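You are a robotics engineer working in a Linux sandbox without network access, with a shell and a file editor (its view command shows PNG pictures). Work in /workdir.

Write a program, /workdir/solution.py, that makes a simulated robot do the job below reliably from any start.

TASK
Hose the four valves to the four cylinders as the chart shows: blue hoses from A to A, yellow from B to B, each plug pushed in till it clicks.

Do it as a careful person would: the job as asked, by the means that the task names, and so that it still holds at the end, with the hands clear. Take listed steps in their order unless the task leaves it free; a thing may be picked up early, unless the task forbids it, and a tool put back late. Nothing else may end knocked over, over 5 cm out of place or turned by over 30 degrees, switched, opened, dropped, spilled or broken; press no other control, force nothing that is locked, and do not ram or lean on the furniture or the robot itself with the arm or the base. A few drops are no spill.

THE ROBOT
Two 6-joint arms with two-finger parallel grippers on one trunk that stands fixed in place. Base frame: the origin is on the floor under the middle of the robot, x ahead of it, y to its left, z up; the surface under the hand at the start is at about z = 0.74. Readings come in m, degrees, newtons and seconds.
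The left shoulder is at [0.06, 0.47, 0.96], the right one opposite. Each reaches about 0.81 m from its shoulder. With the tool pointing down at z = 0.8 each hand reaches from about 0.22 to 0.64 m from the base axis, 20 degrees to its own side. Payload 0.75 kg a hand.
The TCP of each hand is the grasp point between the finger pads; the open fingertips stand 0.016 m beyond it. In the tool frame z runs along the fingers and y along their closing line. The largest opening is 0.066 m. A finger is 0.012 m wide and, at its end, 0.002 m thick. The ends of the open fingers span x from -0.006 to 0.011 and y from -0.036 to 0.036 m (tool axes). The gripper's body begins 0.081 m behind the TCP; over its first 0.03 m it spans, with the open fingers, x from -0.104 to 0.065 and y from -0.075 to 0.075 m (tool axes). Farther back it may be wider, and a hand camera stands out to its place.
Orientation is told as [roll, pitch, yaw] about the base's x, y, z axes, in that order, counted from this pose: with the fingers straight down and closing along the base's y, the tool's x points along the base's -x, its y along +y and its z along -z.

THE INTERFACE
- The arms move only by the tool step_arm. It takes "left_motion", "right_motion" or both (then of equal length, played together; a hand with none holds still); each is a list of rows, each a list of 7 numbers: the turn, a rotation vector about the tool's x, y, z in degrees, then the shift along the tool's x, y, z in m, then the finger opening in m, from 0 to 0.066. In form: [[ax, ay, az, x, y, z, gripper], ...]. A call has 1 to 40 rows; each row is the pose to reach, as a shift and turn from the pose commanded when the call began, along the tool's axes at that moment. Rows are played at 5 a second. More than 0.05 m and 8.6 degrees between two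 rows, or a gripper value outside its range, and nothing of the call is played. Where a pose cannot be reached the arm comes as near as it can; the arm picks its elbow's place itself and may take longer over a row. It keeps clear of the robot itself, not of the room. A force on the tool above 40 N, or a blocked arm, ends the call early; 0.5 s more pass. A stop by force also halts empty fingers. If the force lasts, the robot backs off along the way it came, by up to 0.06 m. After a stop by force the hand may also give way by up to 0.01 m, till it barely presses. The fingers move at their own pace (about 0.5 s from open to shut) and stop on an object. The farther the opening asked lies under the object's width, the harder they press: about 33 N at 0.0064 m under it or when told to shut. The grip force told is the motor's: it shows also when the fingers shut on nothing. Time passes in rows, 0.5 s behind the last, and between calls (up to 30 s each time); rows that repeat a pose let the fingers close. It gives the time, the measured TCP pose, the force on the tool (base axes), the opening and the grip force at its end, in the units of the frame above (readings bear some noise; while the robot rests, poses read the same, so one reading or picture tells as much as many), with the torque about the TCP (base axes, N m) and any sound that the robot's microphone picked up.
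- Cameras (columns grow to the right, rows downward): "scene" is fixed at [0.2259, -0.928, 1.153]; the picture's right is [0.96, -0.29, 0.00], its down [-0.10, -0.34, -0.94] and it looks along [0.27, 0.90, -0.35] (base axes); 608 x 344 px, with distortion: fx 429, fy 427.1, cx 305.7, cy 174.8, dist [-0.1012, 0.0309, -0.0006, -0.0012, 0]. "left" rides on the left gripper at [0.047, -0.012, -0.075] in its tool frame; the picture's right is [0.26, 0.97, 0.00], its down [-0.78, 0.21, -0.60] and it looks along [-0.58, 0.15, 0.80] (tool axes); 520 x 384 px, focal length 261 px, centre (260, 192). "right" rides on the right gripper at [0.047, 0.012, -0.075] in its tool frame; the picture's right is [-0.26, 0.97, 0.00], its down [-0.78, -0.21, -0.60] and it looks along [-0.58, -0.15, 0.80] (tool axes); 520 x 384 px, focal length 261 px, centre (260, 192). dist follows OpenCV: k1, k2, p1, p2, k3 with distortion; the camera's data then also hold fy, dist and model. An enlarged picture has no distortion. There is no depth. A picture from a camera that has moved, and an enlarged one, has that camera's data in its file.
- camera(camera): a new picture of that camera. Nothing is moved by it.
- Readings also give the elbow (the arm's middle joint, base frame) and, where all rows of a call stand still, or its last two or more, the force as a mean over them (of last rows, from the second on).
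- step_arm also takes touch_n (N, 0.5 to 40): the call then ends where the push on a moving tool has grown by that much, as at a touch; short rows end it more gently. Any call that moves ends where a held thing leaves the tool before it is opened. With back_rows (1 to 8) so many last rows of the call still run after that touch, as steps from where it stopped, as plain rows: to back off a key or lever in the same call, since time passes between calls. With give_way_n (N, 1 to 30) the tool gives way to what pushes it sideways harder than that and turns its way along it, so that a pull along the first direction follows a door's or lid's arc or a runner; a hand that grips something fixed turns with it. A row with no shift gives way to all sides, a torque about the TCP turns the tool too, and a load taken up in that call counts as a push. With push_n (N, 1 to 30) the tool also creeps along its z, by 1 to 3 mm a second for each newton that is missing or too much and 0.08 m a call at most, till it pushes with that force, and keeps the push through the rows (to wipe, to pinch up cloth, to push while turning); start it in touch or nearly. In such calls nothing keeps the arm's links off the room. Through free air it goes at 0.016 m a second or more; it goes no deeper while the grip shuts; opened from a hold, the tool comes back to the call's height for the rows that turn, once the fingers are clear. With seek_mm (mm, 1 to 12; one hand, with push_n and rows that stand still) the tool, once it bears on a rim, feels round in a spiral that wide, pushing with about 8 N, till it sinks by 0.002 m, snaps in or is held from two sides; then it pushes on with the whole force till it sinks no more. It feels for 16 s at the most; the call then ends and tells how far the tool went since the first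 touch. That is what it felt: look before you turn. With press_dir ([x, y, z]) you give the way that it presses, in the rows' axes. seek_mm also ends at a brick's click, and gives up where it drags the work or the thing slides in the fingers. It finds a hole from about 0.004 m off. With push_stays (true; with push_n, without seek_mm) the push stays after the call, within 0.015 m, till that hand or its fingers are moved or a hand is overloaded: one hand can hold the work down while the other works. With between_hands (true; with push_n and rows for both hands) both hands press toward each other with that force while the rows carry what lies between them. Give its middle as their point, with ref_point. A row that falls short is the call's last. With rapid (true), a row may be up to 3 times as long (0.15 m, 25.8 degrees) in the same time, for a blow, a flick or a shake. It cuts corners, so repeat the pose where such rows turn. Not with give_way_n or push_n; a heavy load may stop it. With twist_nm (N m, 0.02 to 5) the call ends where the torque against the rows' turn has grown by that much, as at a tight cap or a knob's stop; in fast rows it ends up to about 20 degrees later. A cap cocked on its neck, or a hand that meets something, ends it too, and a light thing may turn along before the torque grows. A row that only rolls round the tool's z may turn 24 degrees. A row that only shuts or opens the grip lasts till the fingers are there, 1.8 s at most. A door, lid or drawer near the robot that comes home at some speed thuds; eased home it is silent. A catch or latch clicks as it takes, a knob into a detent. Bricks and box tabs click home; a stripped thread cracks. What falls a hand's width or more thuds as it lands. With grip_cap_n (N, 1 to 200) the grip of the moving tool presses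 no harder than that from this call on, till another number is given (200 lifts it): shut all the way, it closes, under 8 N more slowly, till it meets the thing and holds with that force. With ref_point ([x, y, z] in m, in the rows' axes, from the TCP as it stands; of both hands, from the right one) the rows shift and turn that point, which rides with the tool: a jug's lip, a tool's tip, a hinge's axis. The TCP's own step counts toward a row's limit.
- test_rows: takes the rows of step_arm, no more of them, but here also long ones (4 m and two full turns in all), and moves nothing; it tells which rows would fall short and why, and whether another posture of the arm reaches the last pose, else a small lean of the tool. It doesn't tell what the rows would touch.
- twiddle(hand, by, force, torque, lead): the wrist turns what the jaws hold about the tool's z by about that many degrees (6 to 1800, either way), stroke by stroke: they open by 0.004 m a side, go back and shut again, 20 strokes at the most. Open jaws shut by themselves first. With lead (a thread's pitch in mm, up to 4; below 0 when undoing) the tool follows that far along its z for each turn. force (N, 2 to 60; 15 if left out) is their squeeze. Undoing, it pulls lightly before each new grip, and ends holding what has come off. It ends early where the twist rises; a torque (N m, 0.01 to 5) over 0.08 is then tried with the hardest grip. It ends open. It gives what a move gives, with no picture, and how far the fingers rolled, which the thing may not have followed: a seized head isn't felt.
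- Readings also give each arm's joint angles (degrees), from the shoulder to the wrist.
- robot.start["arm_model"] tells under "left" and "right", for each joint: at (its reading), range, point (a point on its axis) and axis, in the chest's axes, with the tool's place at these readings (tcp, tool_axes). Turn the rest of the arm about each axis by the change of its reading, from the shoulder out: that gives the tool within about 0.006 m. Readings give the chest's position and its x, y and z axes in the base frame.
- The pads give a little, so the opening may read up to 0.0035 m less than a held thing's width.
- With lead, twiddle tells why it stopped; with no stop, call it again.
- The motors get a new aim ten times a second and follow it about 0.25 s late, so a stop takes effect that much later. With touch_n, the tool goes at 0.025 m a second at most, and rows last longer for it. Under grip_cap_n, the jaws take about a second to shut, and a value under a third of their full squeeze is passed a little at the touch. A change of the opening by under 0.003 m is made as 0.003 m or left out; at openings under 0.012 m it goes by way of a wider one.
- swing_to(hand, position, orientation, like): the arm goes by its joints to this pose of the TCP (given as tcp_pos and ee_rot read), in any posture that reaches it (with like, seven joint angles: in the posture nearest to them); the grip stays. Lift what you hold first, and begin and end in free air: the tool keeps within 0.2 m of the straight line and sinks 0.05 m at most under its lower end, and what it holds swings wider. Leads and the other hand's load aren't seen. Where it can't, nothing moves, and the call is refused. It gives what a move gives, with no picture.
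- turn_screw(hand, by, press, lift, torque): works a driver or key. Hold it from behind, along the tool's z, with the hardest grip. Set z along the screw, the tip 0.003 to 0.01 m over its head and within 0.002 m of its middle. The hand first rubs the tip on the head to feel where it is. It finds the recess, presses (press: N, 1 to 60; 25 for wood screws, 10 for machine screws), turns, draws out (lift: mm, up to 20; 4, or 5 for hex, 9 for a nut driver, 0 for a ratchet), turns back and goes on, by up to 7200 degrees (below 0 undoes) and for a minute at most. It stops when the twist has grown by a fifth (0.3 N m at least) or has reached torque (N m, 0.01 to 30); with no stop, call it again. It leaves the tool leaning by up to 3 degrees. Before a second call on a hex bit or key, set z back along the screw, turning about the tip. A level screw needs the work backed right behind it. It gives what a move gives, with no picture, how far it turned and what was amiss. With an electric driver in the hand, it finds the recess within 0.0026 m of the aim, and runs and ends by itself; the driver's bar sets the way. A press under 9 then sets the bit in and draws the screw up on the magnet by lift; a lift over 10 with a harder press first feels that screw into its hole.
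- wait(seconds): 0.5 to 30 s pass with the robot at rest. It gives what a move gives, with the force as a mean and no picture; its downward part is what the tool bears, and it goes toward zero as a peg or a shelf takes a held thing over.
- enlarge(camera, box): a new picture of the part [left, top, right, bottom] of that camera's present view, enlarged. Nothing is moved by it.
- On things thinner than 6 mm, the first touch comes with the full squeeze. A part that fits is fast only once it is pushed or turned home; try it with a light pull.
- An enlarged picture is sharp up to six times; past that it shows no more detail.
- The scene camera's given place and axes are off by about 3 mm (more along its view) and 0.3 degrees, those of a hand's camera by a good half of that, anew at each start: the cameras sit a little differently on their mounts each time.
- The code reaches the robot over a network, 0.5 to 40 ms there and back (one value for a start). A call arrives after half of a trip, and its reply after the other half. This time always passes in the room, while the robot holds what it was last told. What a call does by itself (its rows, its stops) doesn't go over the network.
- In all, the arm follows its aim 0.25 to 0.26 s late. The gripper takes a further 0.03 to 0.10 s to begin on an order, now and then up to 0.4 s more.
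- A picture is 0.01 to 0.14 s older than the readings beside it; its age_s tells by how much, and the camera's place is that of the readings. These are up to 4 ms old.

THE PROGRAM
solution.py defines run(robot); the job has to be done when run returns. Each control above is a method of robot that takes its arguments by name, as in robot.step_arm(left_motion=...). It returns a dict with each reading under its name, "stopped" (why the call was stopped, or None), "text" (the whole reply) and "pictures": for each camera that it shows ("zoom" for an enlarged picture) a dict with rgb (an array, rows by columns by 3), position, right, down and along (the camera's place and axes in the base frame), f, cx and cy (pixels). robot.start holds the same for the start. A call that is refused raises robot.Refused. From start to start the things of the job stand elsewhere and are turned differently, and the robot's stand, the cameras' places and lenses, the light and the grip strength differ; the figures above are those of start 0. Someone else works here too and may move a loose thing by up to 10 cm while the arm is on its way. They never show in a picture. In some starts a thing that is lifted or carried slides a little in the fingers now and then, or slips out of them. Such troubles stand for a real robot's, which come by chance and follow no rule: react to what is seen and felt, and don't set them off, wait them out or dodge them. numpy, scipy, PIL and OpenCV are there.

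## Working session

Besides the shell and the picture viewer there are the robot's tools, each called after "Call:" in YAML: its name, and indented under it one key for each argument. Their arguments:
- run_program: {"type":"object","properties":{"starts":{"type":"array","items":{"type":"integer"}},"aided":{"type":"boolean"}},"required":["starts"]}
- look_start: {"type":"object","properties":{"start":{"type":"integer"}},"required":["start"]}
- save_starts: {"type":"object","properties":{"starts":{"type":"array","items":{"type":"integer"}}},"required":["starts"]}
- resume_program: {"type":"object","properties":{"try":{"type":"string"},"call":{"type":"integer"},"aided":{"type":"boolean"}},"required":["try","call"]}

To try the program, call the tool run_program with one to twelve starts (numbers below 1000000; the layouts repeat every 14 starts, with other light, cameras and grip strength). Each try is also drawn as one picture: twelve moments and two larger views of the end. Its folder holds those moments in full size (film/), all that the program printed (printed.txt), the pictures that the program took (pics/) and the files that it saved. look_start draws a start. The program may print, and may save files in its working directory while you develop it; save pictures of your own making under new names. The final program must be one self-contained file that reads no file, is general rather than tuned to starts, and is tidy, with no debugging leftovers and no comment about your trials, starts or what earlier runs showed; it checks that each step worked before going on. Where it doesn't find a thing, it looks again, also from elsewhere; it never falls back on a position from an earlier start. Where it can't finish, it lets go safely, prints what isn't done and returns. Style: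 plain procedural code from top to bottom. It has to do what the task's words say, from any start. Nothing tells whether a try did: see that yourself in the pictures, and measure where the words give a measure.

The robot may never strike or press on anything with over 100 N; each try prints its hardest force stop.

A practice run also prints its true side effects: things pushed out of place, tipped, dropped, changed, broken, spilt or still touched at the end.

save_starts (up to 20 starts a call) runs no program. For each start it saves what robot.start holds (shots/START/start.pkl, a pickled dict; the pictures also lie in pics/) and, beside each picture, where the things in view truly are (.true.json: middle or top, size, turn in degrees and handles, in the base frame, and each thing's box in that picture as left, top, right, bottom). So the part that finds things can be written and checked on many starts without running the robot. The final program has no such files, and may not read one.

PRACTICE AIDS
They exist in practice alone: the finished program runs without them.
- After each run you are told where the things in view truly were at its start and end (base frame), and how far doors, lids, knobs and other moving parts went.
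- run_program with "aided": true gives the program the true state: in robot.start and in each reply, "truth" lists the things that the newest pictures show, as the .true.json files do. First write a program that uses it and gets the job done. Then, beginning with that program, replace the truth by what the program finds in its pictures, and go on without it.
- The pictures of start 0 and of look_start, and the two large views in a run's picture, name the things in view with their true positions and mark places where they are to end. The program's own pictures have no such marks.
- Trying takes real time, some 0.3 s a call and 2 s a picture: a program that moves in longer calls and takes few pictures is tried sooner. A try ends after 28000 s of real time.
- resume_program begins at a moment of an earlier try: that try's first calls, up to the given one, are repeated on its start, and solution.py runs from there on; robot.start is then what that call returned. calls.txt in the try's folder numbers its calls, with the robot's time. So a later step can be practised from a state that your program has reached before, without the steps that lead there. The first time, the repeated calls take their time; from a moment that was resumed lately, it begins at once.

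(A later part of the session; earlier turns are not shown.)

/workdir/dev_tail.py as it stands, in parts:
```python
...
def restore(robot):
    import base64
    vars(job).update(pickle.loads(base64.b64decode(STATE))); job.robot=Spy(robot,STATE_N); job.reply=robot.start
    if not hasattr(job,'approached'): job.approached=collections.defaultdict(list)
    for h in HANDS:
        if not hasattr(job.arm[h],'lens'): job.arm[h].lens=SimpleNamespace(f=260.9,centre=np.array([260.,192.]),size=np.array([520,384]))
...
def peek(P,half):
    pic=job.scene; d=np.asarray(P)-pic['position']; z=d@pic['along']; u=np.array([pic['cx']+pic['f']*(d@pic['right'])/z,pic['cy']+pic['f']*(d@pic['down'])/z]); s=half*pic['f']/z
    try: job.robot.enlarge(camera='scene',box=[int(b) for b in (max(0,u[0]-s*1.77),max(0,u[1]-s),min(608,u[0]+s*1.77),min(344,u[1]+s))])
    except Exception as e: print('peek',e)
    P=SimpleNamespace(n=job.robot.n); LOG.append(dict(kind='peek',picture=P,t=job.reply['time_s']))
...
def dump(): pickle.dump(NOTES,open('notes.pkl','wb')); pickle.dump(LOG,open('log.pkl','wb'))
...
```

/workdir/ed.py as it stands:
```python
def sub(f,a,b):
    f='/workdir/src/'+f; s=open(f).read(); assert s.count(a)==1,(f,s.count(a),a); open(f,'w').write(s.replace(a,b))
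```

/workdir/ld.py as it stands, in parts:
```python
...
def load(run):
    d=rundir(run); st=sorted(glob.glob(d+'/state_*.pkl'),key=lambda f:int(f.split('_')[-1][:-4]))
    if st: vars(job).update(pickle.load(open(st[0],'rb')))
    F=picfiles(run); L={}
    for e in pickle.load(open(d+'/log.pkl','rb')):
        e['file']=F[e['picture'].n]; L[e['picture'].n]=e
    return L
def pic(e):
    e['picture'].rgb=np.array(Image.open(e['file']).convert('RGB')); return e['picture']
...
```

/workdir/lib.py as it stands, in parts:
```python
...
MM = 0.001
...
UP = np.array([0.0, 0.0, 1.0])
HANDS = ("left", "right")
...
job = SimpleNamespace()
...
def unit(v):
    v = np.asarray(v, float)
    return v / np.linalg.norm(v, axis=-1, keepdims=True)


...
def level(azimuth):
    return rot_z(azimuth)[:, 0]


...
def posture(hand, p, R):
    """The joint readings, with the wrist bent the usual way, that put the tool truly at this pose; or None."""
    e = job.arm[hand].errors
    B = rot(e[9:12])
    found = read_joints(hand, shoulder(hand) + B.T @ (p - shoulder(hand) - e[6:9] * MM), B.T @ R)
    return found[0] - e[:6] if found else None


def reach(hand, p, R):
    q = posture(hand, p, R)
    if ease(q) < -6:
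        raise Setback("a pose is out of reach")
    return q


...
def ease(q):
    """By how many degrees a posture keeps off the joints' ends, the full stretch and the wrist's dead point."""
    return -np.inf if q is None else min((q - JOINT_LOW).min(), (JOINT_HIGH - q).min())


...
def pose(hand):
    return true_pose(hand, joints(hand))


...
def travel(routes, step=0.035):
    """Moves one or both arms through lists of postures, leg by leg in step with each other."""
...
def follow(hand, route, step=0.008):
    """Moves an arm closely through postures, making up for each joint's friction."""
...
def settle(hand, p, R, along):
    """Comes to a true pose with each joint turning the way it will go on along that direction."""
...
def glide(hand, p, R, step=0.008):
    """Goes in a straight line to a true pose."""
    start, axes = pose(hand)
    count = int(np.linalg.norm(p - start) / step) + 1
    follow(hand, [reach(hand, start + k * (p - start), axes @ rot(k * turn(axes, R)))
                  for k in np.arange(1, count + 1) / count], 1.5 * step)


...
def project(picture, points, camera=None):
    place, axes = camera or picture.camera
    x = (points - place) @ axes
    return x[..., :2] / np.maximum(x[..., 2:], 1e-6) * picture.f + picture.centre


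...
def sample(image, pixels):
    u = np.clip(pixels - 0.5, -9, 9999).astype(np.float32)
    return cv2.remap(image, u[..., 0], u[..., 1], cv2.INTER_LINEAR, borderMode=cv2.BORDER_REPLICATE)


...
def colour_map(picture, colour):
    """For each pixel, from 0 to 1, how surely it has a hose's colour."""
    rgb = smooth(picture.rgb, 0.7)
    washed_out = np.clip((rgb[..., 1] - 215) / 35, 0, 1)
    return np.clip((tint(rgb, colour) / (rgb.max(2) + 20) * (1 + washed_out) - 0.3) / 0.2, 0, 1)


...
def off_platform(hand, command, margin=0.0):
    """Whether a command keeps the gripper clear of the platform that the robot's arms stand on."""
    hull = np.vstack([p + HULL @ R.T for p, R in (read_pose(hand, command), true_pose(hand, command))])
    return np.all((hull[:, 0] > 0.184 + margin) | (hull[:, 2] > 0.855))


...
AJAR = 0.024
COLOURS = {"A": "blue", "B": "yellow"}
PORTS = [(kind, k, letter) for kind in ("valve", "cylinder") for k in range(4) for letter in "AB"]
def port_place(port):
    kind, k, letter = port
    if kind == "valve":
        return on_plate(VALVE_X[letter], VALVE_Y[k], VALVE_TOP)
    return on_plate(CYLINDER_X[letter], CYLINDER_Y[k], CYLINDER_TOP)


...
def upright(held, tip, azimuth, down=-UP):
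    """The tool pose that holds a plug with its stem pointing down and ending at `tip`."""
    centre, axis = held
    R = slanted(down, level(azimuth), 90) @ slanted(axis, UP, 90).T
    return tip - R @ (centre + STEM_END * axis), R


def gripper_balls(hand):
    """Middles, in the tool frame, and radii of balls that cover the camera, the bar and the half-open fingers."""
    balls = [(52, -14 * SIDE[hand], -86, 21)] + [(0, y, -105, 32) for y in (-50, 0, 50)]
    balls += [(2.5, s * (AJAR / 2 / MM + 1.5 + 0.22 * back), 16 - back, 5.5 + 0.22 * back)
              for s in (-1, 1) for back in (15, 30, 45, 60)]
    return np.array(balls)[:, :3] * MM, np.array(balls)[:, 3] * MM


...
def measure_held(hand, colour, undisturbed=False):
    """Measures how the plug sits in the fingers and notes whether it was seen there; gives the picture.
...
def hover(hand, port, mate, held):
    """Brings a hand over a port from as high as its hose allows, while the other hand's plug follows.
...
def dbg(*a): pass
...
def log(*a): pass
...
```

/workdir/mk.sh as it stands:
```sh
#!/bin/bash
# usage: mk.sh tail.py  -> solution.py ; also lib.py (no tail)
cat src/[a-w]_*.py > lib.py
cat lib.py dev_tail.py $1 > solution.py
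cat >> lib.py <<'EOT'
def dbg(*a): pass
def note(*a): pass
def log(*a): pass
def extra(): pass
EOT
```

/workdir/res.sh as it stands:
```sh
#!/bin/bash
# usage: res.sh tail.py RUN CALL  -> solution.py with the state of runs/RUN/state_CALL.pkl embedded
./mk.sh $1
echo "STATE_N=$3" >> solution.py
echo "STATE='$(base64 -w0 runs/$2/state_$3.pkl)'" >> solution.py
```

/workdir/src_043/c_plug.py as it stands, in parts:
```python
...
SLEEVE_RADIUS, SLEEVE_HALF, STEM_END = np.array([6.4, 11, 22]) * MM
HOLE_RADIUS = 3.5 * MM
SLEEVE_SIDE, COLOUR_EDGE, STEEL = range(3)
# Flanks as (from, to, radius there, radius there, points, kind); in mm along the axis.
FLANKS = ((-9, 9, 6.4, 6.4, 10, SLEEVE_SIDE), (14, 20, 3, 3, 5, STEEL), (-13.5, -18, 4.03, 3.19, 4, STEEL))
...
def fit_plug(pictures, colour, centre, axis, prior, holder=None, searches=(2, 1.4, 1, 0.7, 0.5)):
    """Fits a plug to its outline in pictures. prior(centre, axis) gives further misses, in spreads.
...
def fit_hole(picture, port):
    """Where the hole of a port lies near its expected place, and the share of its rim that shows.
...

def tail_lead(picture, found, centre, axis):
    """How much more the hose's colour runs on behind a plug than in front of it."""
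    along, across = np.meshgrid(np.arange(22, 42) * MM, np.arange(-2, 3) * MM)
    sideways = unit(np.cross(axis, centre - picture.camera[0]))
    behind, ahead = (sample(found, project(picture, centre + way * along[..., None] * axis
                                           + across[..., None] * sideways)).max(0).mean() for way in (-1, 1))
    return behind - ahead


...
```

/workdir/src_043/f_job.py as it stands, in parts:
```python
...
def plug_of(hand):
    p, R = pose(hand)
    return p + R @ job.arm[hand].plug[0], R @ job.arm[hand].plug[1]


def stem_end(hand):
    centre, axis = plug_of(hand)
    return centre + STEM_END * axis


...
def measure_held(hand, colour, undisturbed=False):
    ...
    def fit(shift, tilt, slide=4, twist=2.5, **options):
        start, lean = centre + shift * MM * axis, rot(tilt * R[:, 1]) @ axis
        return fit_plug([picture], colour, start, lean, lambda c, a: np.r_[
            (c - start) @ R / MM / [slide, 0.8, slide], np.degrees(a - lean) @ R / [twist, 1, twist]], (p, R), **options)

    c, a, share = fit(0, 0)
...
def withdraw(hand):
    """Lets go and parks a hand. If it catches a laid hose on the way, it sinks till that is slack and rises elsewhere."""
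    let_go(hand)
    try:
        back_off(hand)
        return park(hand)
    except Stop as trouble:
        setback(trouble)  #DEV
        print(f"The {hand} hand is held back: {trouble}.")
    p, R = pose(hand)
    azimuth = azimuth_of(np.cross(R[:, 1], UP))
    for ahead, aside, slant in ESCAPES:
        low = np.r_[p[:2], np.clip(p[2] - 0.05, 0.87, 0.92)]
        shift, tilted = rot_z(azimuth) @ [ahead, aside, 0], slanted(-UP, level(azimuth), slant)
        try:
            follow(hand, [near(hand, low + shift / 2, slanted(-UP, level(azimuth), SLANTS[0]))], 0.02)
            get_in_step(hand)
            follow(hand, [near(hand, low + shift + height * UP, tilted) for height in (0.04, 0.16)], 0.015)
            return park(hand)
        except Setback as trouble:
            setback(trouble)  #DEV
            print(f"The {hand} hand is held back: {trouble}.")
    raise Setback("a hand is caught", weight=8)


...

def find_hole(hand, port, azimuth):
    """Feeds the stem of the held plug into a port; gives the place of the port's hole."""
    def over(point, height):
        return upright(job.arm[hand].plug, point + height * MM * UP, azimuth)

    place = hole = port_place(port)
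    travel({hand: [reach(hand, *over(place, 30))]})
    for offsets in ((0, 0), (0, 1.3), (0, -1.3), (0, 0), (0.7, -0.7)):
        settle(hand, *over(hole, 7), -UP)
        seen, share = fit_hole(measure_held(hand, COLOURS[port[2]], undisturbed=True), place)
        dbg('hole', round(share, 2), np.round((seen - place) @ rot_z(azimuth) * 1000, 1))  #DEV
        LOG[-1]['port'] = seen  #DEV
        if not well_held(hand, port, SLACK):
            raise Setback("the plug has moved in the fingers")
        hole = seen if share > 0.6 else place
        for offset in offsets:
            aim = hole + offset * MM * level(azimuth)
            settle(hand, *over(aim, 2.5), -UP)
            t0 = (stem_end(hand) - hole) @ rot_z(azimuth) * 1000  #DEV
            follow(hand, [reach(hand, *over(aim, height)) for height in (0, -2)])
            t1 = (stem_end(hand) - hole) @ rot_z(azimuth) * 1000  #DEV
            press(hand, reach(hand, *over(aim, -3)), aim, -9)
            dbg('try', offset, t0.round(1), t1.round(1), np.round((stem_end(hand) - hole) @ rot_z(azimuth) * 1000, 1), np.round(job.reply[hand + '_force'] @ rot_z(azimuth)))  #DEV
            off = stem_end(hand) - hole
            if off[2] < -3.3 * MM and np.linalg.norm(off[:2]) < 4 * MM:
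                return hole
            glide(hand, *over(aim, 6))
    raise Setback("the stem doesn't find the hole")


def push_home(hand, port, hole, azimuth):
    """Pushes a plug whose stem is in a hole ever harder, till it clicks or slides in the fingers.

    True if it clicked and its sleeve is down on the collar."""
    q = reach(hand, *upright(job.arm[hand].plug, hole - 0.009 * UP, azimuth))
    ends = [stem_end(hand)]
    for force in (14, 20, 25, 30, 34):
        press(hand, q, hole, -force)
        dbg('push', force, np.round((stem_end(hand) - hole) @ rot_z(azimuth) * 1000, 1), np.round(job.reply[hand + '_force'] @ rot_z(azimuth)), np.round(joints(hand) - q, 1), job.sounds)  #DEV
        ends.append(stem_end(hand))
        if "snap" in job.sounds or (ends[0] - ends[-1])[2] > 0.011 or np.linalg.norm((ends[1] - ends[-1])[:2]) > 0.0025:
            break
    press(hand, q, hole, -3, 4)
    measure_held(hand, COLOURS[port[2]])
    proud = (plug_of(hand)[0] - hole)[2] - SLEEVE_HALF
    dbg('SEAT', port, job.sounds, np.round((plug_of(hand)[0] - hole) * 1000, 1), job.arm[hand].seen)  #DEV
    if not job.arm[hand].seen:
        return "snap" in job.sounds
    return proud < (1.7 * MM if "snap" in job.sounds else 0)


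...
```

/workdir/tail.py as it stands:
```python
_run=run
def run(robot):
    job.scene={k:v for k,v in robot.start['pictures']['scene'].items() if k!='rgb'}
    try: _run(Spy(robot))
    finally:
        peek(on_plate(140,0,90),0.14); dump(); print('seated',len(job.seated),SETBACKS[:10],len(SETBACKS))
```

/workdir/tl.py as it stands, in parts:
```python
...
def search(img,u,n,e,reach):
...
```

View /workdir/m.png

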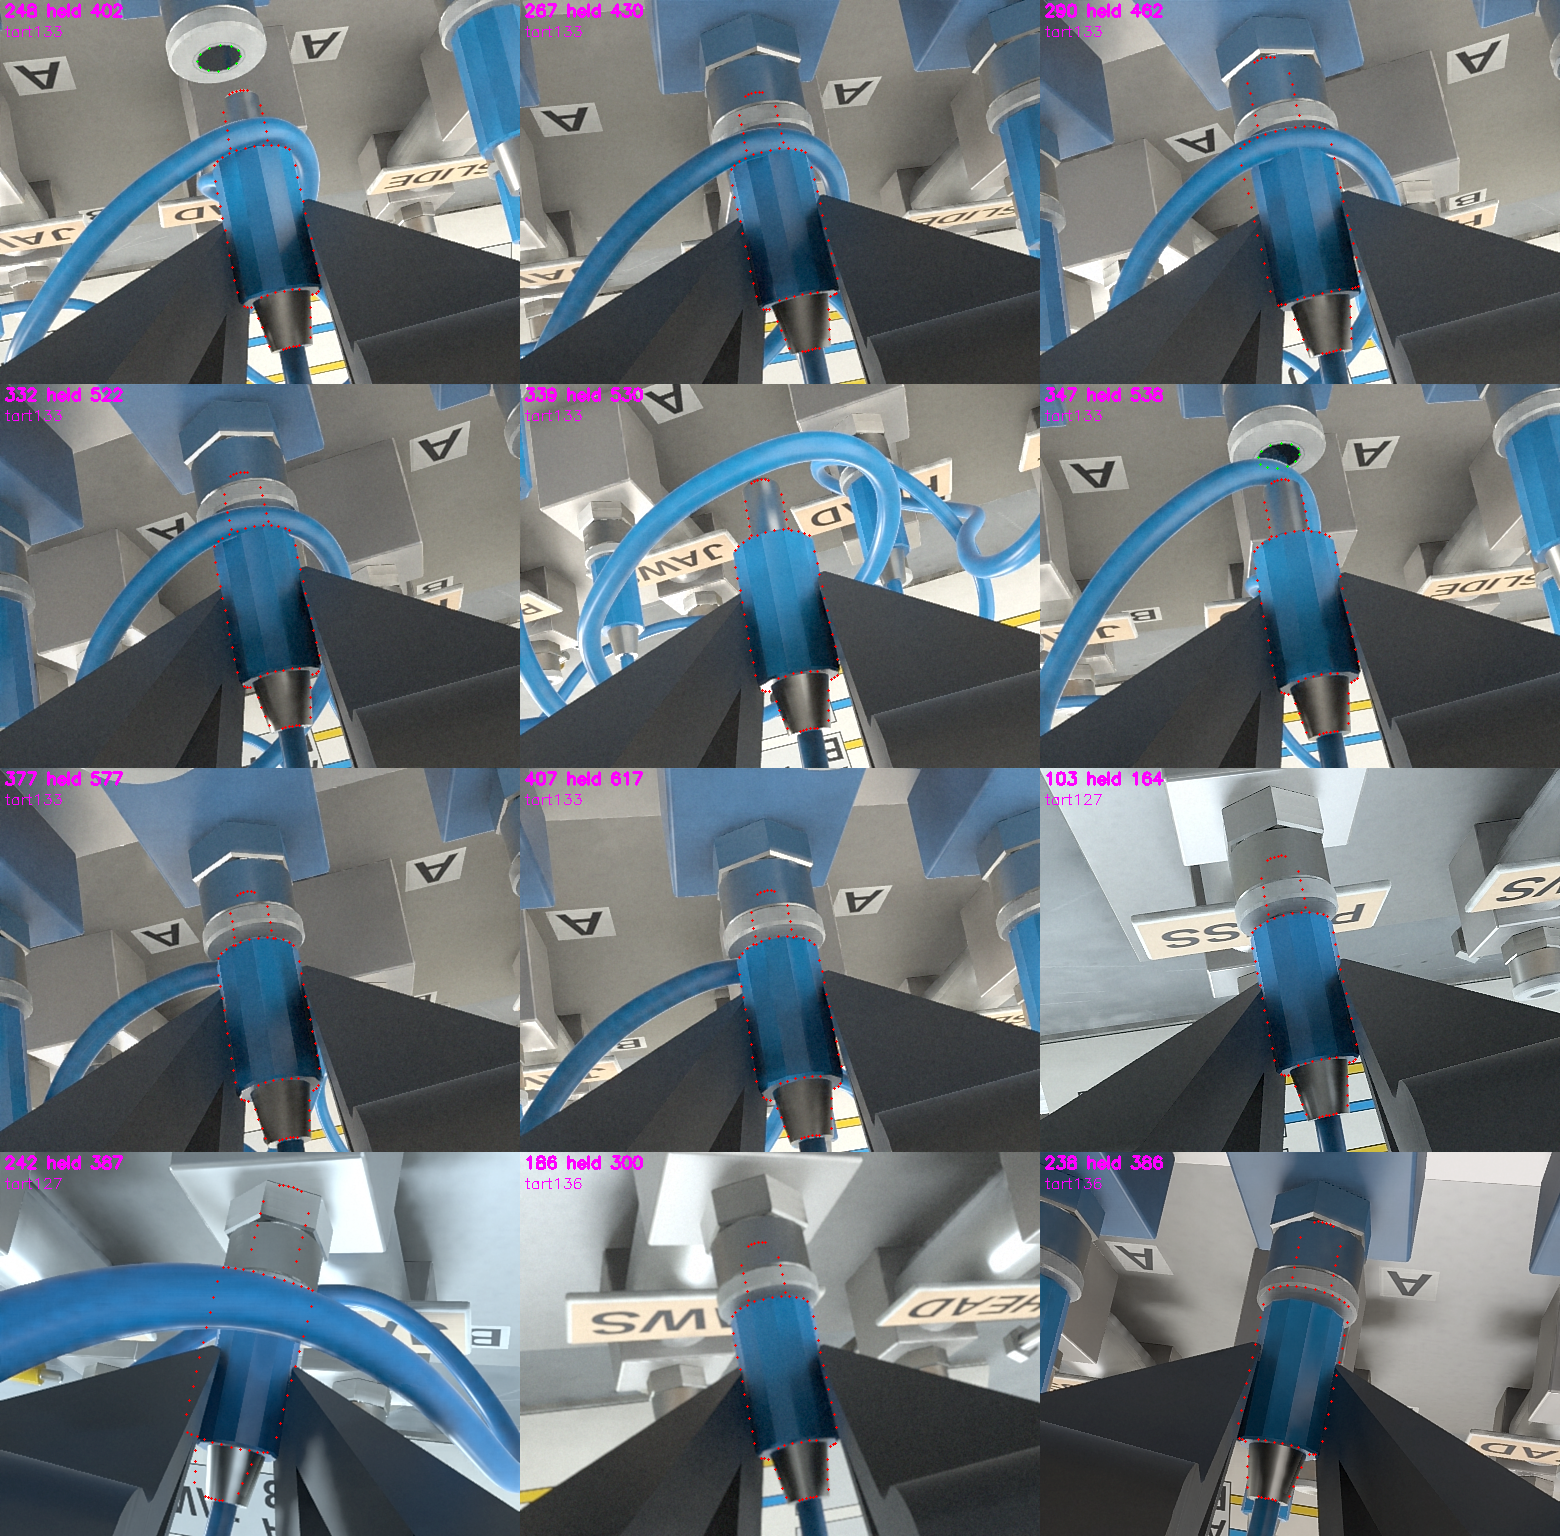

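```bash
cd /workdir; cat > t_o.py <<'E'
from ld import *
import re,ast,collections
rows=[]
for d in sorted(glob.glob('runs/0*_start*')):
    if d[5:8] not in sys.argv[1].split(',') or not os.path.exists(d+'/dev.log'): continue
    L=load(d); lines=open(d+'/dev.log').read().split('\n')
    hoses=[ast.literal_eval(l.split('HOSE ')[1]) for l in lines if 'HOSE' in l]
    order=[]
    for h in hoses:
        v=[e for e in h if e[1][0]=='valve'][0]; order.append((v[1][1],v[1][2],v[0][0],'v' if h[0] is v else 'c'))
    seen=set(); port=None
    bad=collections.Counter()
    for l in lines:
        if ' plug_in ' in l: port=ast.literal_eval(re.search(r"\(.*?\)",l).group(0))
        if 'HOSE' in l: port=None
        if 'SETBACK' in l and port: bad[port]+=1
    for n,e in L.items():
        if e['kind']=='held' and 'port' in e:
            port=min(PORTS,key=lambda p:np.linalg.norm(port_place(p)-e['port']))
            if port in seen: continue
            seen.add(port); P=pic(e)
            found=np.maximum(colour_map(P,'blue'),colour_map(P,'yellow'))
            pts=np.array([port_place(port)+r*MM*level(a)+h*MM*UP for r in (3,5.5) for a in range(0,360,30) for h in (0,3,6,9,12)])
            rows.append((d[5:],n,port,float(sample(found,project(P,pts[None])).mean()),bad[port],tuple(order))); del P.rgb
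pickle.dump(rows,open('near.pkl','wb'))
E
python3 t_o.py 029,032,034,038,043; python3 - <<'E'
import pickle,collections,numpy as np
R=pickle.load(open('/workdir/near.pkl','rb'))
V={0:1,1:0,2:3,3:2}
T=collections.defaultdict(list)
for run,n,port,near,bad,order in R:
    v=port[1] if port[0]=='valve' else V[port[1]]
    idx={(o[0],o[1]):i for i,o in reversed(list(enumerate(order)))}
    second=idx.get((v^1,port[2]),99)<idx[(v,port[2])]
    first=order[idx[(v^1,port[2])]][2:] if second else ''
    T[port,second,first if port[2]=='A' else ''].append((near,bad,run))
for k in sorted(T,key=str):
    a=np.array([t[:2] for t in T[k]])
    if k[1] or (a[:,1]>0).any(): print(k,len(a),'near>.1:',(a[:,0]>.1).sum(),'bad:',[t[2][-3:] for t in T[k] if t[1]])
E
```

```text
(('cylinder', 0, 'A'), True, ('l', 'v')) 21 near>.1: 6 bad: []
(('cylinder', 0, 'A'), True, ('r', 'c')) 29 near>.1: 12 bad: ['106', '120', '131']
(('cylinder', 0, 'B'), False, '') 20 near>.1: 2 bad: ['116']
(('cylinder', 0, 'B'), True, '') 38 near>.1: 2 bad: ['106']
(('cylinder', 1, 'A'), False, '') 50 near>.1: 3 bad: ['119']
(('cylinder', 1, 'A'), True, ('l', 'c')) 6 near>.1: 1 bad: []
(('cylinder', 1, 'A'), True, ('l', 'v')) 2 near>.1: 0 bad: []
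(('cylinder', 1, 'A'), True, ('r', 'c')) 1 near>.1: 0 bad: []
(('cylinder', 1, 'B'), False, '') 38 near>.1: 10 bad: ['110']
(('cylinder', 1, 'B'), True, '') 18 near>.1: 1 bad: []
(('cylinder', 2, 'A'), True, ('l', 'v')) 9 near>.1: 8 bad: []
(('cylinder', 2, 'A'), True, ('r', 'c')) 2 near>.1: 0 bad: []
(('cylinder', 2, 'B'), False, '') 37 near>.1: 0 bad: ['129']
(('cylinder', 2, 'B'), True, '') 21 near>.1: 4 bad: ['t76']
(('cylinder', 3, 'A'), True, ('l', 'c')) 21 near>.1: 0 bad: []
(('cylinder', 3, 'A'), True, ('l', 'v')) 5 near>.1: 0 bad: []
(('cylinder', 3, 'A'), True, ('r', 'c')) 22 near>.1: 4 bad: ['t76']
(('cylinder', 3, 'B'), True, '') 37 near>.1: 0 bad: []
(('valve', 0, 'A'), True, ('l', 'c')) 6 near>.1: 0 bad: []
(('valve', 0, 'A'), True, ('l', 'v')) 2 near>.1: 0 bad: []
(('valve', 0, 'A'), True, ('r', 'c')) 1 near>.1: 0 bad: []
(('valve', 0, 'B'), True, '') 18 near>.1: 6 bad: []
(('valve', 1, 'A'), True, ('l', 'v')) 21 near>.1: 2 bad: ['105', '133']
(('valve', 1, 'A'), True, ('r', 'c')) 28 near>.1: 4 bad: []
(('valve', 1, 'B'), True, '') 38 near>.1: 8 bad: []
(('valve', 2, 'A'), True, ('l', 'c')) 21 near>.1: 0 bad: []
(('valve', 2, 'A'), True, ('l', 'v')) 5 near>.1: 3 bad: []
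(('valve', 2, 'A'), True, ('r', 'c')) 22 near>.1: 0 bad: []
(('valve', 2, 'B'), True, '') 37 near>.1: 2 bad: []
(('valve', 3, 'A'), False, '') 49 near>.1: 2 bad: ['101', 't96']
(('valve', 3, 'A'), True, ('l', 'v')) 9 near>.1: 0 bad: []
(('valve', 3, 'A'), True, ('r', 'c')) 2 near>.1: 1 bad: []
(('valve', 3, 'B'), True, '') 21 near>.1: 4 bad: []
```

```bash
cd /workdir && cat > mid.py <<'E'
# python3 mid.py RUN STATE_CALL CALL : writes runs/RUN/state_CALL.pkl for a moment in the middle of a hose (both hands in free air)
from ld import *
import re,ast
run,sc,call=sys.argv[1],int(sys.argv[2]),int(sys.argv[3])
S=pickle.load(open(f'runs/{run}/state_{sc}.pkl','rb')); LG=pickle.load(open(f'runs/{run}/log.pkl','rb')); N=pickle.load(open(f'runs/{run}/notes.pkl','rb'))
last=[n for n in N if n[5]<=call][-1]
for l in open(f'runs/{run}/dev.log'):
    if sc<int(l.split()[0])<=call and ' SEAT ' in l:
        port=ast.literal_eval(re.search(r"\(.*?\)",l).group(0)); z=float(l.split(']')[0].split()[-1])
        if 'snap' in l and z<12.7: S['seated'].add(port)
for h in HANDS:
    a=S['arm'][h]; a.in_step=False; o=last[3][h][3]; a.opening=0 if o<0.013 else AJAR; a.plug=None
    a.command=[n[2][0][h] for n in N if n[5]<=call and n[0]=='play' and h in n[2][0]][-1]
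    if o<0.013:
        e=[e for e in LG if e['kind']=='held' and e['hand']==h and e['picture'].n<=call][-1]; p,R=e['pose']; a.plug=(R.T@(e['c']-p),R.T@e['a']); a.seen=True
pickle.dump(S,open(f'runs/{run}/state_{call}.pkl','wb')); print(S['seated'],{h:S['arm'][h].plug for h in HANDS})
E
python3 mid.py 043_start133 207 244
cat > tail_sw.py <<'E'
def run(robot):
    restore(robot); h='right'; port=('valve',1,'A'); place=port_place(port)
    def over(off,height): return upright(job.arm[h].plug,place+off*MM+height*MM*UP,az)
    def look():
        peek(place+0.025*UP,0.06); measure_held(h,'blue',True)
    try:
        peek(place+0.025*UP,0.06)
        az=hover(h,port,('cylinder',0,'A'),job.arm[h].plug); Z=np.zeros(3)
        travel({h:[reach(h,*over(Z,30))]}); look()
        settle(h,*over(Z,5),-UP); look()
        for r0,r1 in ((0,22),(22,35)):
            follow(h,[reach(h,*over(min(r1,r0+(r1-r0)*k/8+4)*level(az+180+45*k),5)) for k in range(17)],0.012); look()
            glide(h,*over(Z,5)); look()
            glide(h,*over(Z,30)); look()
            settle(h,*over(Z,5),-UP)
    except Setback as t: dbg('SB',t)
    finally: dump()
E
./res.sh tail_sw.py 043_start133 244
```

```text
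{('cylinder', 2, 'A'), ('valve', 0, 'A'), ('cylinder', 0, 'A'), ('valve', 2, 'A'), ('cylinder', 1, 'A'), ('valve', 3, 'A'), ('cylinder', 3, 'A')} {'left': None, 'right': (array([ 0.0071, -0.0003,  0.012 ]), array([ 0.743 , -0.0226,  0.6689]))}
```

Call:
resume_program:
  try: "043_start133"
  call: 244

```text
start 133: the program ran to its end; ended at 431 s after 29 calls; force stops 0; side effects: rig blue plugb is still touched; rig blue hose is still touched; picture: runs/044_start133/film.png
truly, at the start (base frame, m): blue air hose middle [0.239, 0.26, 0.743]; blue hose plug middle [0.235, 0.158, 0.746], turned 16.0 degrees; blue hose plug middle [0.278, 0.166, 0.746], turned 24.0 degrees; blue air hose middle [0.393, 0.31, 0.745]; blue hose plug middle [0.351, 0.214, 0.746], turned 169.0 degrees; blue hose plug middle [0.396, 0.212, 0.746], turned 165.0 degrees; blue air hose middle [0.457, 0.279, 0.744]; blue hose plug middle [0.439, 0.185, 0.746], turned 4.0 degrees; blue hose plug middle [0.482, 0.174, 0.746], turned 2.0 degrees; blue air hose middle [0.556, 0.262, 0.743]; blue hose plug middle [0.538, 0.162, 0.746], turned 9.0 degrees; blue hose plug middle [0.582, 0.164, 0.746], turned 17.0 degrees; yellow air hose middle [0.295, -0.376, 0.744]; yellow hose plug middle [0.266, -0.272, 0.746], turned 6.0 degrees; yellow hose plug middle [0.312, -0.281, 0.746], turned 5.0 degrees; yellow air hose middle [0.344, -0.363, 0.744]
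truly, at the end (base frame, m): blue air hose middle [0.369, -0.061, 0.834]; blue hose plug middle [0.348, -0.122, 0.805], turned 47.0 degrees; blue hose plug middle [0.422, -0.09, 0.806], turned 144.0 degrees; blue air hose middle [0.411, 0.004, 0.818]; blue hose plug middle [0.348, 0.022, 0.805], turned 81.0 degrees; blue hose plug middle [0.422, -0.01, 0.806], turned 47.0 degrees; blue air hose middle [0.424, -0.093, 0.833]; blue hose plug middle [0.348, -0.074, 0.805], turned 145.0 degrees; blue hose plug middle [0.422, -0.17, 0.806], turned 34.0 degrees; blue air hose middle [0.416, 0.002, 0.838]; blue hose plug middle [0.422, 0.07, 0.806], turned 105.0 degrees; blue hose plug middle [0.347, -0.027, 0.821], turned 33.0 degrees; yellow air hose middle [0.295, -0.376, 0.744]; yellow hose plug middle [0.266, -0.272, 0.746], turned 6.0 degrees; yellow hose plug middle [0.312, -0.281, 0.746], turned 5.0 degrees; yellow air hose middle [0.344, -0.363, 0.744]
```

```bash
cd /workdir; python3 ld.py 4 0.85 044_start133:peek,held
```

```text
(no output)
```

View /workdir/m.png

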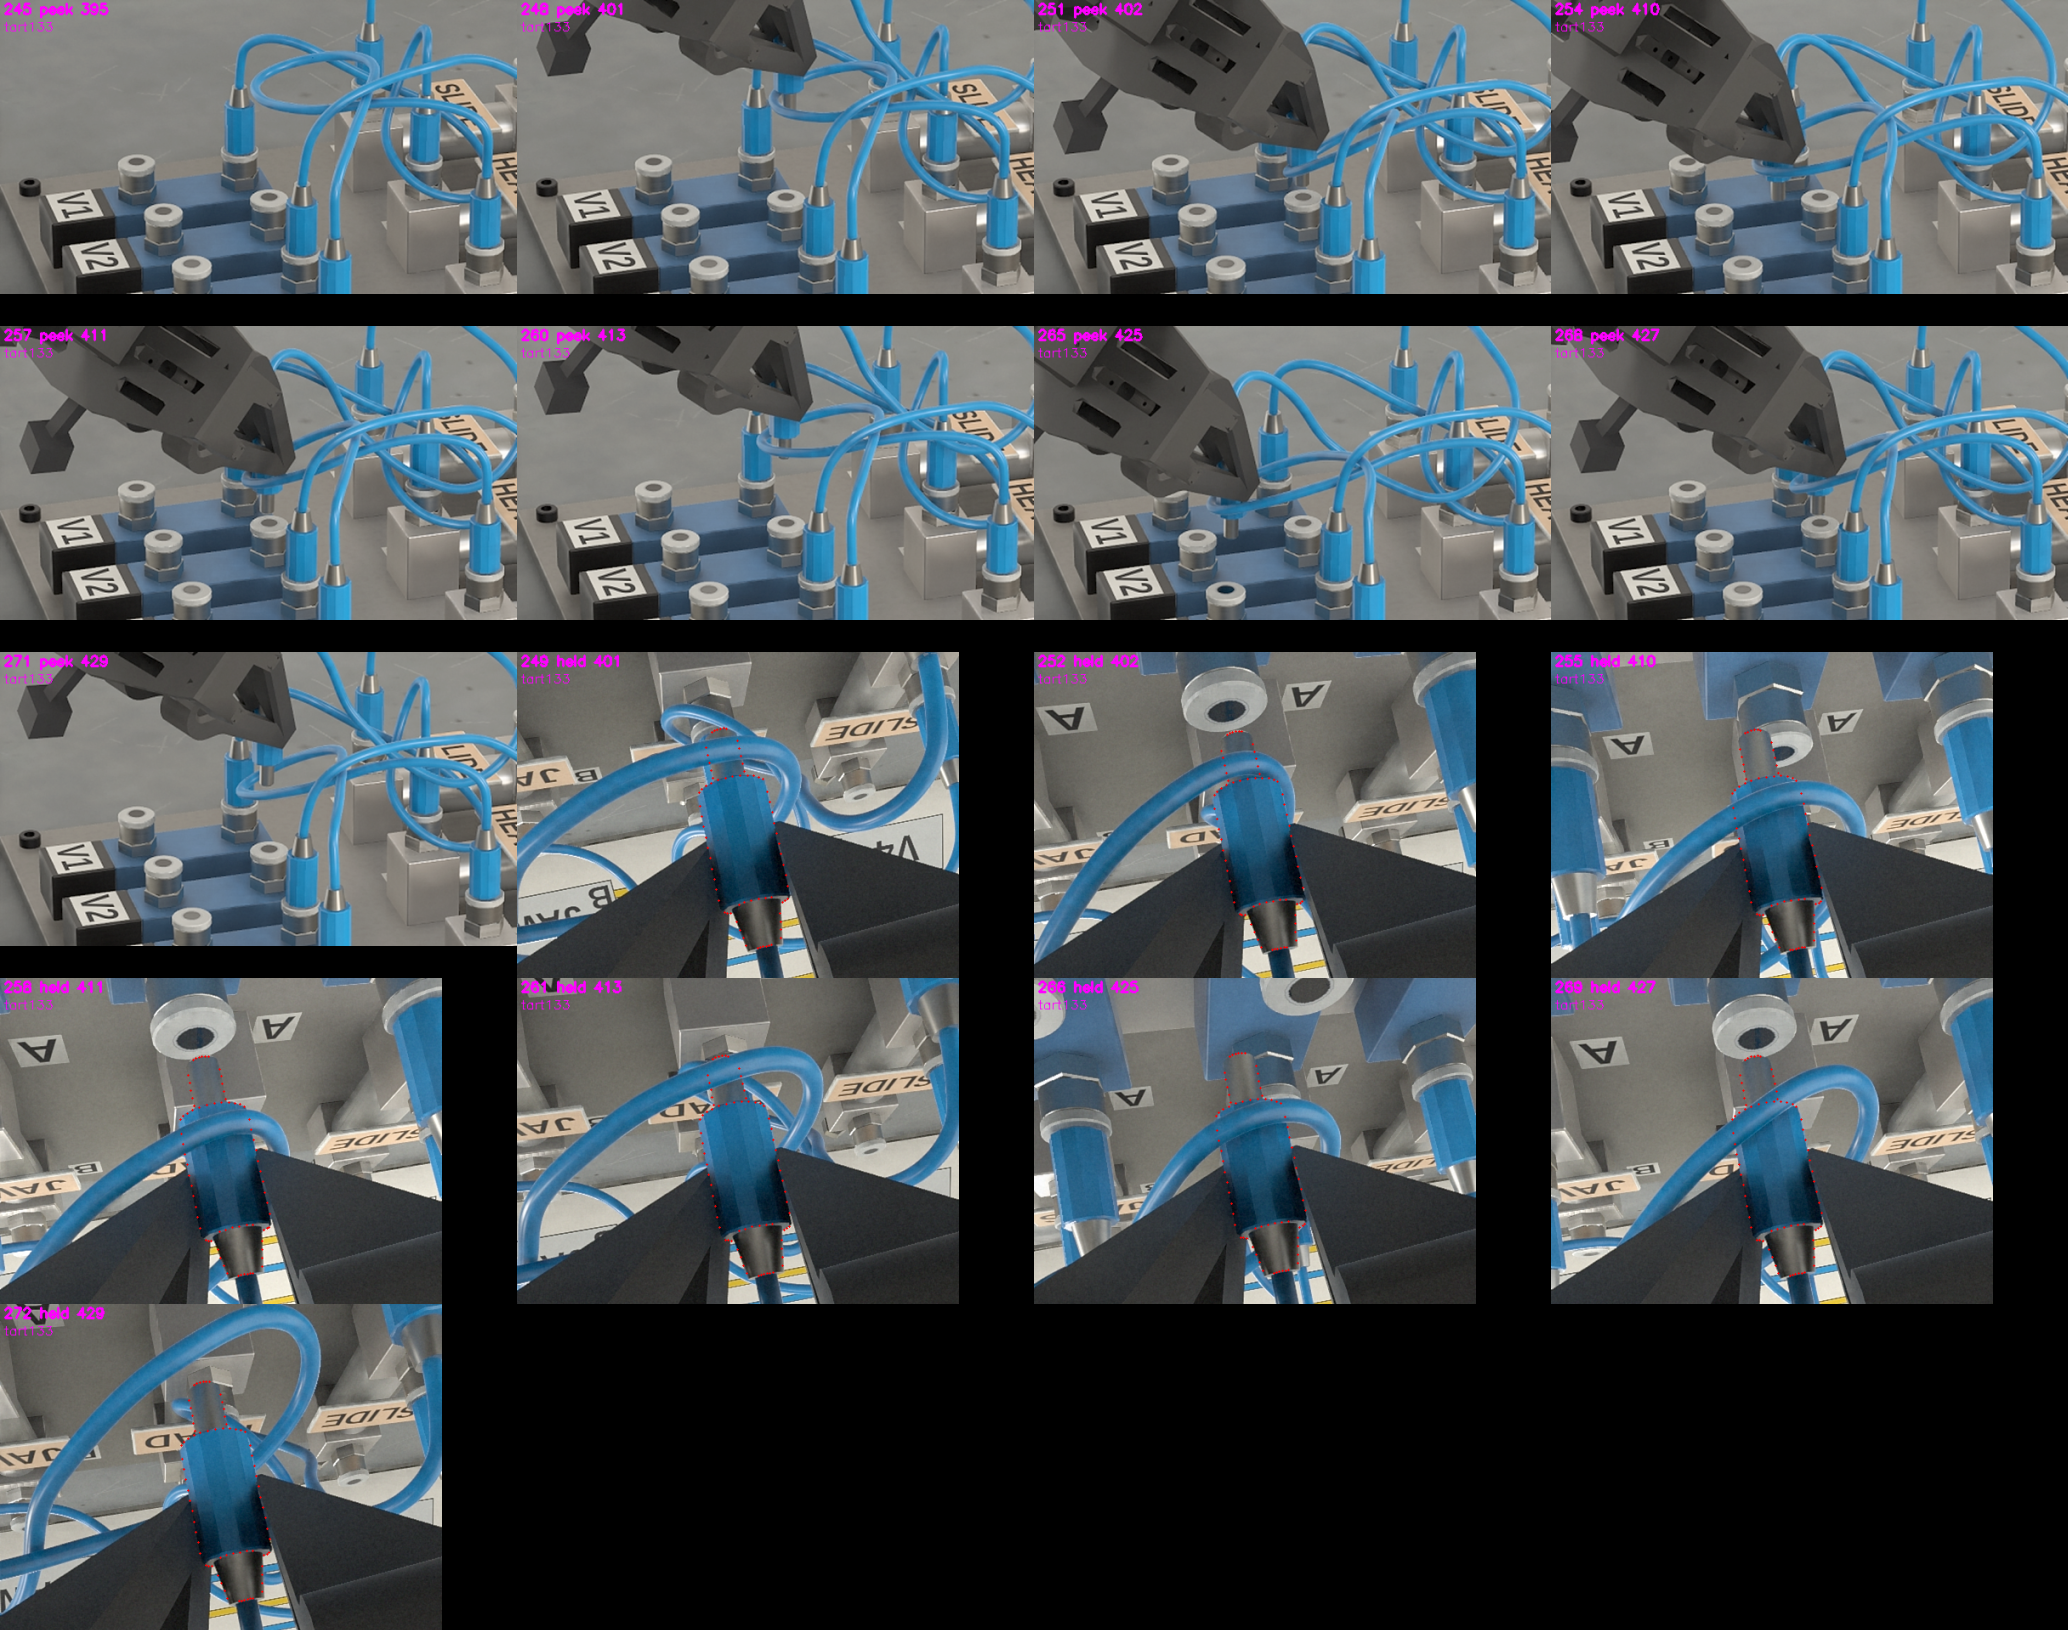

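```bash
cd /workdir; cat > t_s.py <<'E'
from ld import *
R=pickle.load(open('near.pkl','rb')); Ls={}; out=[]
for run,n,port,near,bad,order in R:
    if run not in Ls: Ls={run:load(run)}
    e=Ls[run][n]; P=pic(e); c,a=e['c'],e['a']
    if run=='038_start120' or run=='032_start80':
        p,Rr=e['pose']; c,a=p+Rr@e['plug'][0],Rr@e['plug'][1]
    found=np.maximum(colour_map(P,'blue'),colour_map(P,'yellow'))
    along,across=np.meshgrid(np.arange(13.5,25)*MM,np.arange(-7,8)*MM)
    s=unit(np.cross(a,c-P.camera[0]))
    m=sample(found,project(P,c+along[...,None]*a+across[...,None]*s))
    out.append((run,n,port,float(m.mean()),bad)); del P.rgb
pickle.dump(out,open('near2.pkl','wb'))
v=np.array([o[3] for o in out]); print(len(v),[(t,int((v>t).sum())) for t in (.03,.06,.1,.15,.2,.3)])
print([(o[0][-3:],o[1],round(o[3],2)) for o in out if o[4]])
E
python3 t_s.py; python3 - <<'E'
import glob,re,numpy as np,collections
C=collections.Counter(); F=[]; P=[]
for d in sorted(glob.glob('/workdir/runs/0*_start*')):
    if d.split('/')[-1][:3] not in ('029','032','034','038','043'): continue
    prev=None
    for l in open(d+'/dev.log'):
        w=l.split()
        if len(w)>3 and w[2]=='push':
            f=float(re.findall(r'\[([^\]]*)\]',l)[1].split()[2])
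            if l.strip().endswith('snap'): C[w[3]]+=1; F.append(prev if w[3]!='14' else 0)
            prev=f
        if ' SEAT ' in l and 'snap' in l: P.append((float(l.split(']')[0].split()[-1]),d[-3:],w[0]))
F=np.array(F); print(C,[(t,int((F>=t).sum())) for t in (25,28,30,32,34,36,38)])
z=np.array([p[0] for p in P]); print(len(z),np.percentile(z,[1,10,50,90,99]),[p for p in P if p[0]>11.9])
E
```

```text
933 [(0.03, 488), (0.06, 265), (0.1, 184), (0.15, 112), (0.2, 82), (0.3, 48)]
[('t76', 333, 0.23), ('t76', 611, 0.07), ('101', 143, 0.02), ('t96', 97, 0.04), ('105', 252, 0.38), ('106', 233, 0.39), ('106', 471, 0.0), ('110', 315, 0.02), ('116', 423, 0.01), ('119', 185, 0.0), ('120', 234, 0.16), ('129', 338, 0.0), ('131', 259, 0.38), ('133', 248, 0.38)]
Counter({'20': 599, '14': 208, '25': 103, '30': 20, '34': 4}) [(25, 57), (28, 25), (30, 17), (32, 5), (34, 1), (36, 1), (38, 0)]
933 [10.    10.4   10.8   11.3   11.968] [(12.5, 't77', '399'), (12.0, 't83', '154'), (12.5, '102', '258'), (12.1, '102', '320'), (12.2, '102', '420'), (12.3, '110', '337'), (12.2, '127', '255'), (13.1, '133', '332'), (12.3, '133', '407'), (12.0, '136', '238')]
```

```bash
cd /workdir && python3 - <<'E'
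from ed import sub
f='f_job.py'
sub('c_plug.py','''def tail_lead(picture, found, centre, axis):
    """How much more the hose's colour runs on behind a plug than in front of it."""
    along, across = np.meshgrid(np.arange(22, 42) * MM, np.arange(-2, 3) * MM)
    sideways = unit(np.cross(axis, centre - picture.camera[0]))
    behind, ahead = (sample(found, project(picture, centre + way * along[..., None] * axis
                                           + across[..., None] * sideways)).max(0).mean() for way in (-1, 1))
    return behind - ahead
''','''def strip_along(picture, centre, axis, start, end, half_width):
    """The pixels of a strip along a plug's axis that faces the camera; its measures are in mm."""
    along, across = np.meshgrid(np.arange(start, end) * MM, np.arange(-half_width, half_width + 1) * MM)
    sideways = unit(np.cross(axis, centre - picture.camera[0]))
    return project(picture, centre + along[..., None] * axis + across[..., None] * sideways)


def tail_lead(picture, found, centre, axis):
    """How much more the hose's colour runs on behind a plug than in front of it."""
    behind, ahead = (sample(found, strip_along(picture, centre, way * axis, 22, 42, 2)).max(0).mean() for way in (-1, 1))
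    return behind - ahead


def hose_at_stem(picture, centre, axis):
    pixels = strip_along(picture, centre, axis, 13.5, 25, 7)
    return sum(sample(colour_map(picture, colour), pixels).mean() for colour in COLOURS.values()) > 0.2
''')
sub(f,'''def find_hole(hand, port, azimuth):
''','''def stir(hand, port, azimuth, radius):
    """Circles the held plug over a port, so that a hose under its sleeve slips off instead of being pinched."""
    place = port_place(port)
    p, R = upright(job.arm[hand].plug, place + 0.006 * UP, azimuth)
    middles, radii = gripper_balls(hand)
    lowest = ((p + middles @ R.T)[:, 2] - radii)[radii > 0.02].min()
    p[2] += max(place[2] + PLUG_HEIGHT + 0.002 - lowest, 0)
    spiral = [p + radius * min(k / 7, 1) * level(azimuth + 135 + 45 * k) for k in range(1, 17)]
    route = [posture(hand, point, R) for point in (p, *spiral, p)]
    dbg('STIR', port, radius, round((p[2] - pose(hand)[0][2]) * 1000), sum(ease(q) > 0 and off_platform(hand, q, 0.005) for q in route))  #DEV
    follow(hand, [q for q in route if ease(q) > 0 and off_platform(hand, q, 0.005)], 0.012)


def find_hole(hand, port, azimuth):
''')
sub(f,'''    place = hole = port_place(port)
    travel({hand: [reach(hand, *over(place, 30))]})
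    for offsets in ((0, 0), (0, 1.3), (0, -1.3), (0, 0), (0.7, -0.7)):
        settle(hand, *over(hole, 7), -UP)
        seen, share = fit_hole(measure_held(hand, COLOURS[port[2]], undisturbed=True), place)
''','''    def look():
        settle(hand, *over(hole, 7), -UP)
        return measure_held(hand, COLOURS[port[2]], undisturbed=True)

    place = hole = port_place(port)
    travel({hand: [reach(hand, *over(place, 30))]})
    picture, failed_before = look(), len(job.approached[port]) > 1
    if failed_before or hose_at_stem(picture, *plug_of(hand)):
        stir(hand, port, azimuth, 0.03 if failed_before else 0.022)
        picture = None
    for offsets in ((0, 0), (0, 1.3), (0, -1.3), (0, 0), (0.7, -0.7)):
        (seen, share), picture = fit_hole(picture or look(), place), None
''')
sub(f,'''        ends.append(stem_end(hand))
        if "snap" in job.sounds or (ends[0] - ends[-1])[2] > 0.011 or np.linalg.norm((ends[1] - ends[-1])[:2]) > 0.0025:
            break
''','''        ends.append(stem_end(hand))
        sliding = (ends[0] - ends[-1])[2] > 0.011 or np.linalg.norm((ends[1] - ends[-1])[:2]) > 0.0025
        if "snap" in job.sounds or sliding or job.reply[hand + "_force"][2] > 33.5:
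            break
''')
sub(f,'''    return proud < (1.7 * MM if "snap" in job.sounds else 0)
''','''    if "snap" not in job.sounds:
        return proud < 0
    return proud < (1.7 if force <= 25 else 1) * MM  # under a hard push it may click with a hose pinched
''')
sub('c_plug.py','HOLE_RADIUS = 3.5 * MM\n','HOLE_RADIUS = 3.5 * MM\nPLUG_HEIGHT = 30 * MM  # over its port\n')
sub(f,'''        return fit_plug([picture], colour, start, lean, lambda c, a: np.r_[
            (c - start) @ R / MM / [slide, 0.8, slide], np.degrees(a - lean) @ R / [twist, 1, twist]], (p, R), **options)
''','''        return fit_plug([picture], colour, start, lean, holder=(p, R), **options, prior=lambda c, a: np.r_[
            (c - start) @ R / MM / [slide, 0.8, slide], np.degrees(a - lean) @ R / [twist, 1, twist]])
''')
sub(f,'''    """Lets go and parks a hand. If it catches a laid hose on the way, it sinks till that is slack and rises elsewhere."""''',
'''    """Lets go and parks a hand. If it hooks a laid hose, it sinks till that is slack and rises elsewhere."""''')
E
grep -n "def find_hole" -A36 src/f_job.py | cut -c1-150; grep -B3 -A3 "SETBACK" runs/043_start129/dev.log | cut -c1-150
```

```text
427:def find_hole(hand, port, azimuth):
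428-    """Feeds the stem of the held plug into a port; gives the place of the port's hole."""
429-    def over(point, height):
430-        return upright(job.arm[hand].plug, point + height * MM * UP, azimuth)
431-
432-    def look():
433-        settle(hand, *over(hole, 7), -UP)
434-        return measure_held(hand, COLOURS[port[2]], undisturbed=True)
435-
436-    place = hole = port_place(port)
437-    travel({hand: [reach(hand, *over(place, 30))]})
438-    picture, failed_before = look(), len(job.approached[port]) > 1
439-    if failed_before or hose_at_stem(picture, *plug_of(hand)):
440-        stir(hand, port, azimuth, 0.03 if failed_before else 0.022)
441-        picture = None
442-    for offsets in ((0, 0), (0, 1.3), (0, -1.3), (0, 0), (0.7, -0.7)):
443-        (seen, share), picture = fit_hole(picture or look(), place), None
444-        dbg('hole', round(share, 2), np.round((seen - place) @ rot_z(azimuth) * 1000, 1))  #DEV
445-        LOG[-1]['port'] = seen  #DEV
446-        if not well_held(hand, port, SLACK):
447-            raise Setback("the plug has moved in the fingers")
448-        hole = seen if share > 0.6 else place
449-        for offset in offsets:
450-            aim = hole + offset * MM * level(azimuth)
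451-            settle(hand, *over(aim, 2.5), -UP)
452-            t0 = (stem_end(hand) - hole) @ rot_z(azimuth) * 1000  #DEV
453-            follow(hand, [reach(hand, *over(aim, height)) for height in (0, -2)])
454-            t1 = (stem_end(hand) - hole) @ rot_z(azimuth) * 1000  #DEV
455-            press(hand, reach(hand, *over(aim, -3)), aim, -9)
456-            dbg('try', offset, t0.round(1), t1.round(1), np.round((stem_end(hand) - hole) @ rot_z(azimuth) * 1000, 1), np.round(job.reply[hand + '
457-            off = stem_end(hand) - hole
458-            if off[2] < -3.3 * MM and np.linalg.norm(off[:2]) < 4 * MM:
459-                return hole
460-            glide(hand, *over(aim, 6))
461-    raise Setback("the stem doesn't find the hole")
462-
463-
344 587.7 push 25 [-0.5 -0.4 -7.6] [-9.  8. 33.] [-0.2 -0.1  0.   0.1  0.4 -0.2] 
345 588.9 push 30 [-0.6 -0.4 -7.7] [-8.  4. 38.] [-0.2 -0.1  0.  -0.   0.3  0. ] 
346 589.9 TEXT ['stopped in row 3 (right hand): the force on the tool passed its limit at 40 N (the readings are from after the stop); the commanded p
346 589.9 SETBACK stopped in row 3 (right hand): the force on the tool passed its limit at 40 N (the readings are from after the stop)
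352 598.0 plug_in right ('cylinder', 2, 'B') 2.66015593360489 70 ('slant 0', array([0., 0., 0.]))
356 606.9 closed right 0.0109 ('slant 48', array([ 1.6,  0. , -1. ]))
357 606.9 held right 0.79 [ 0.6 -0.7  1.8] [-0.5  0.6  0.6] 0.0109
```

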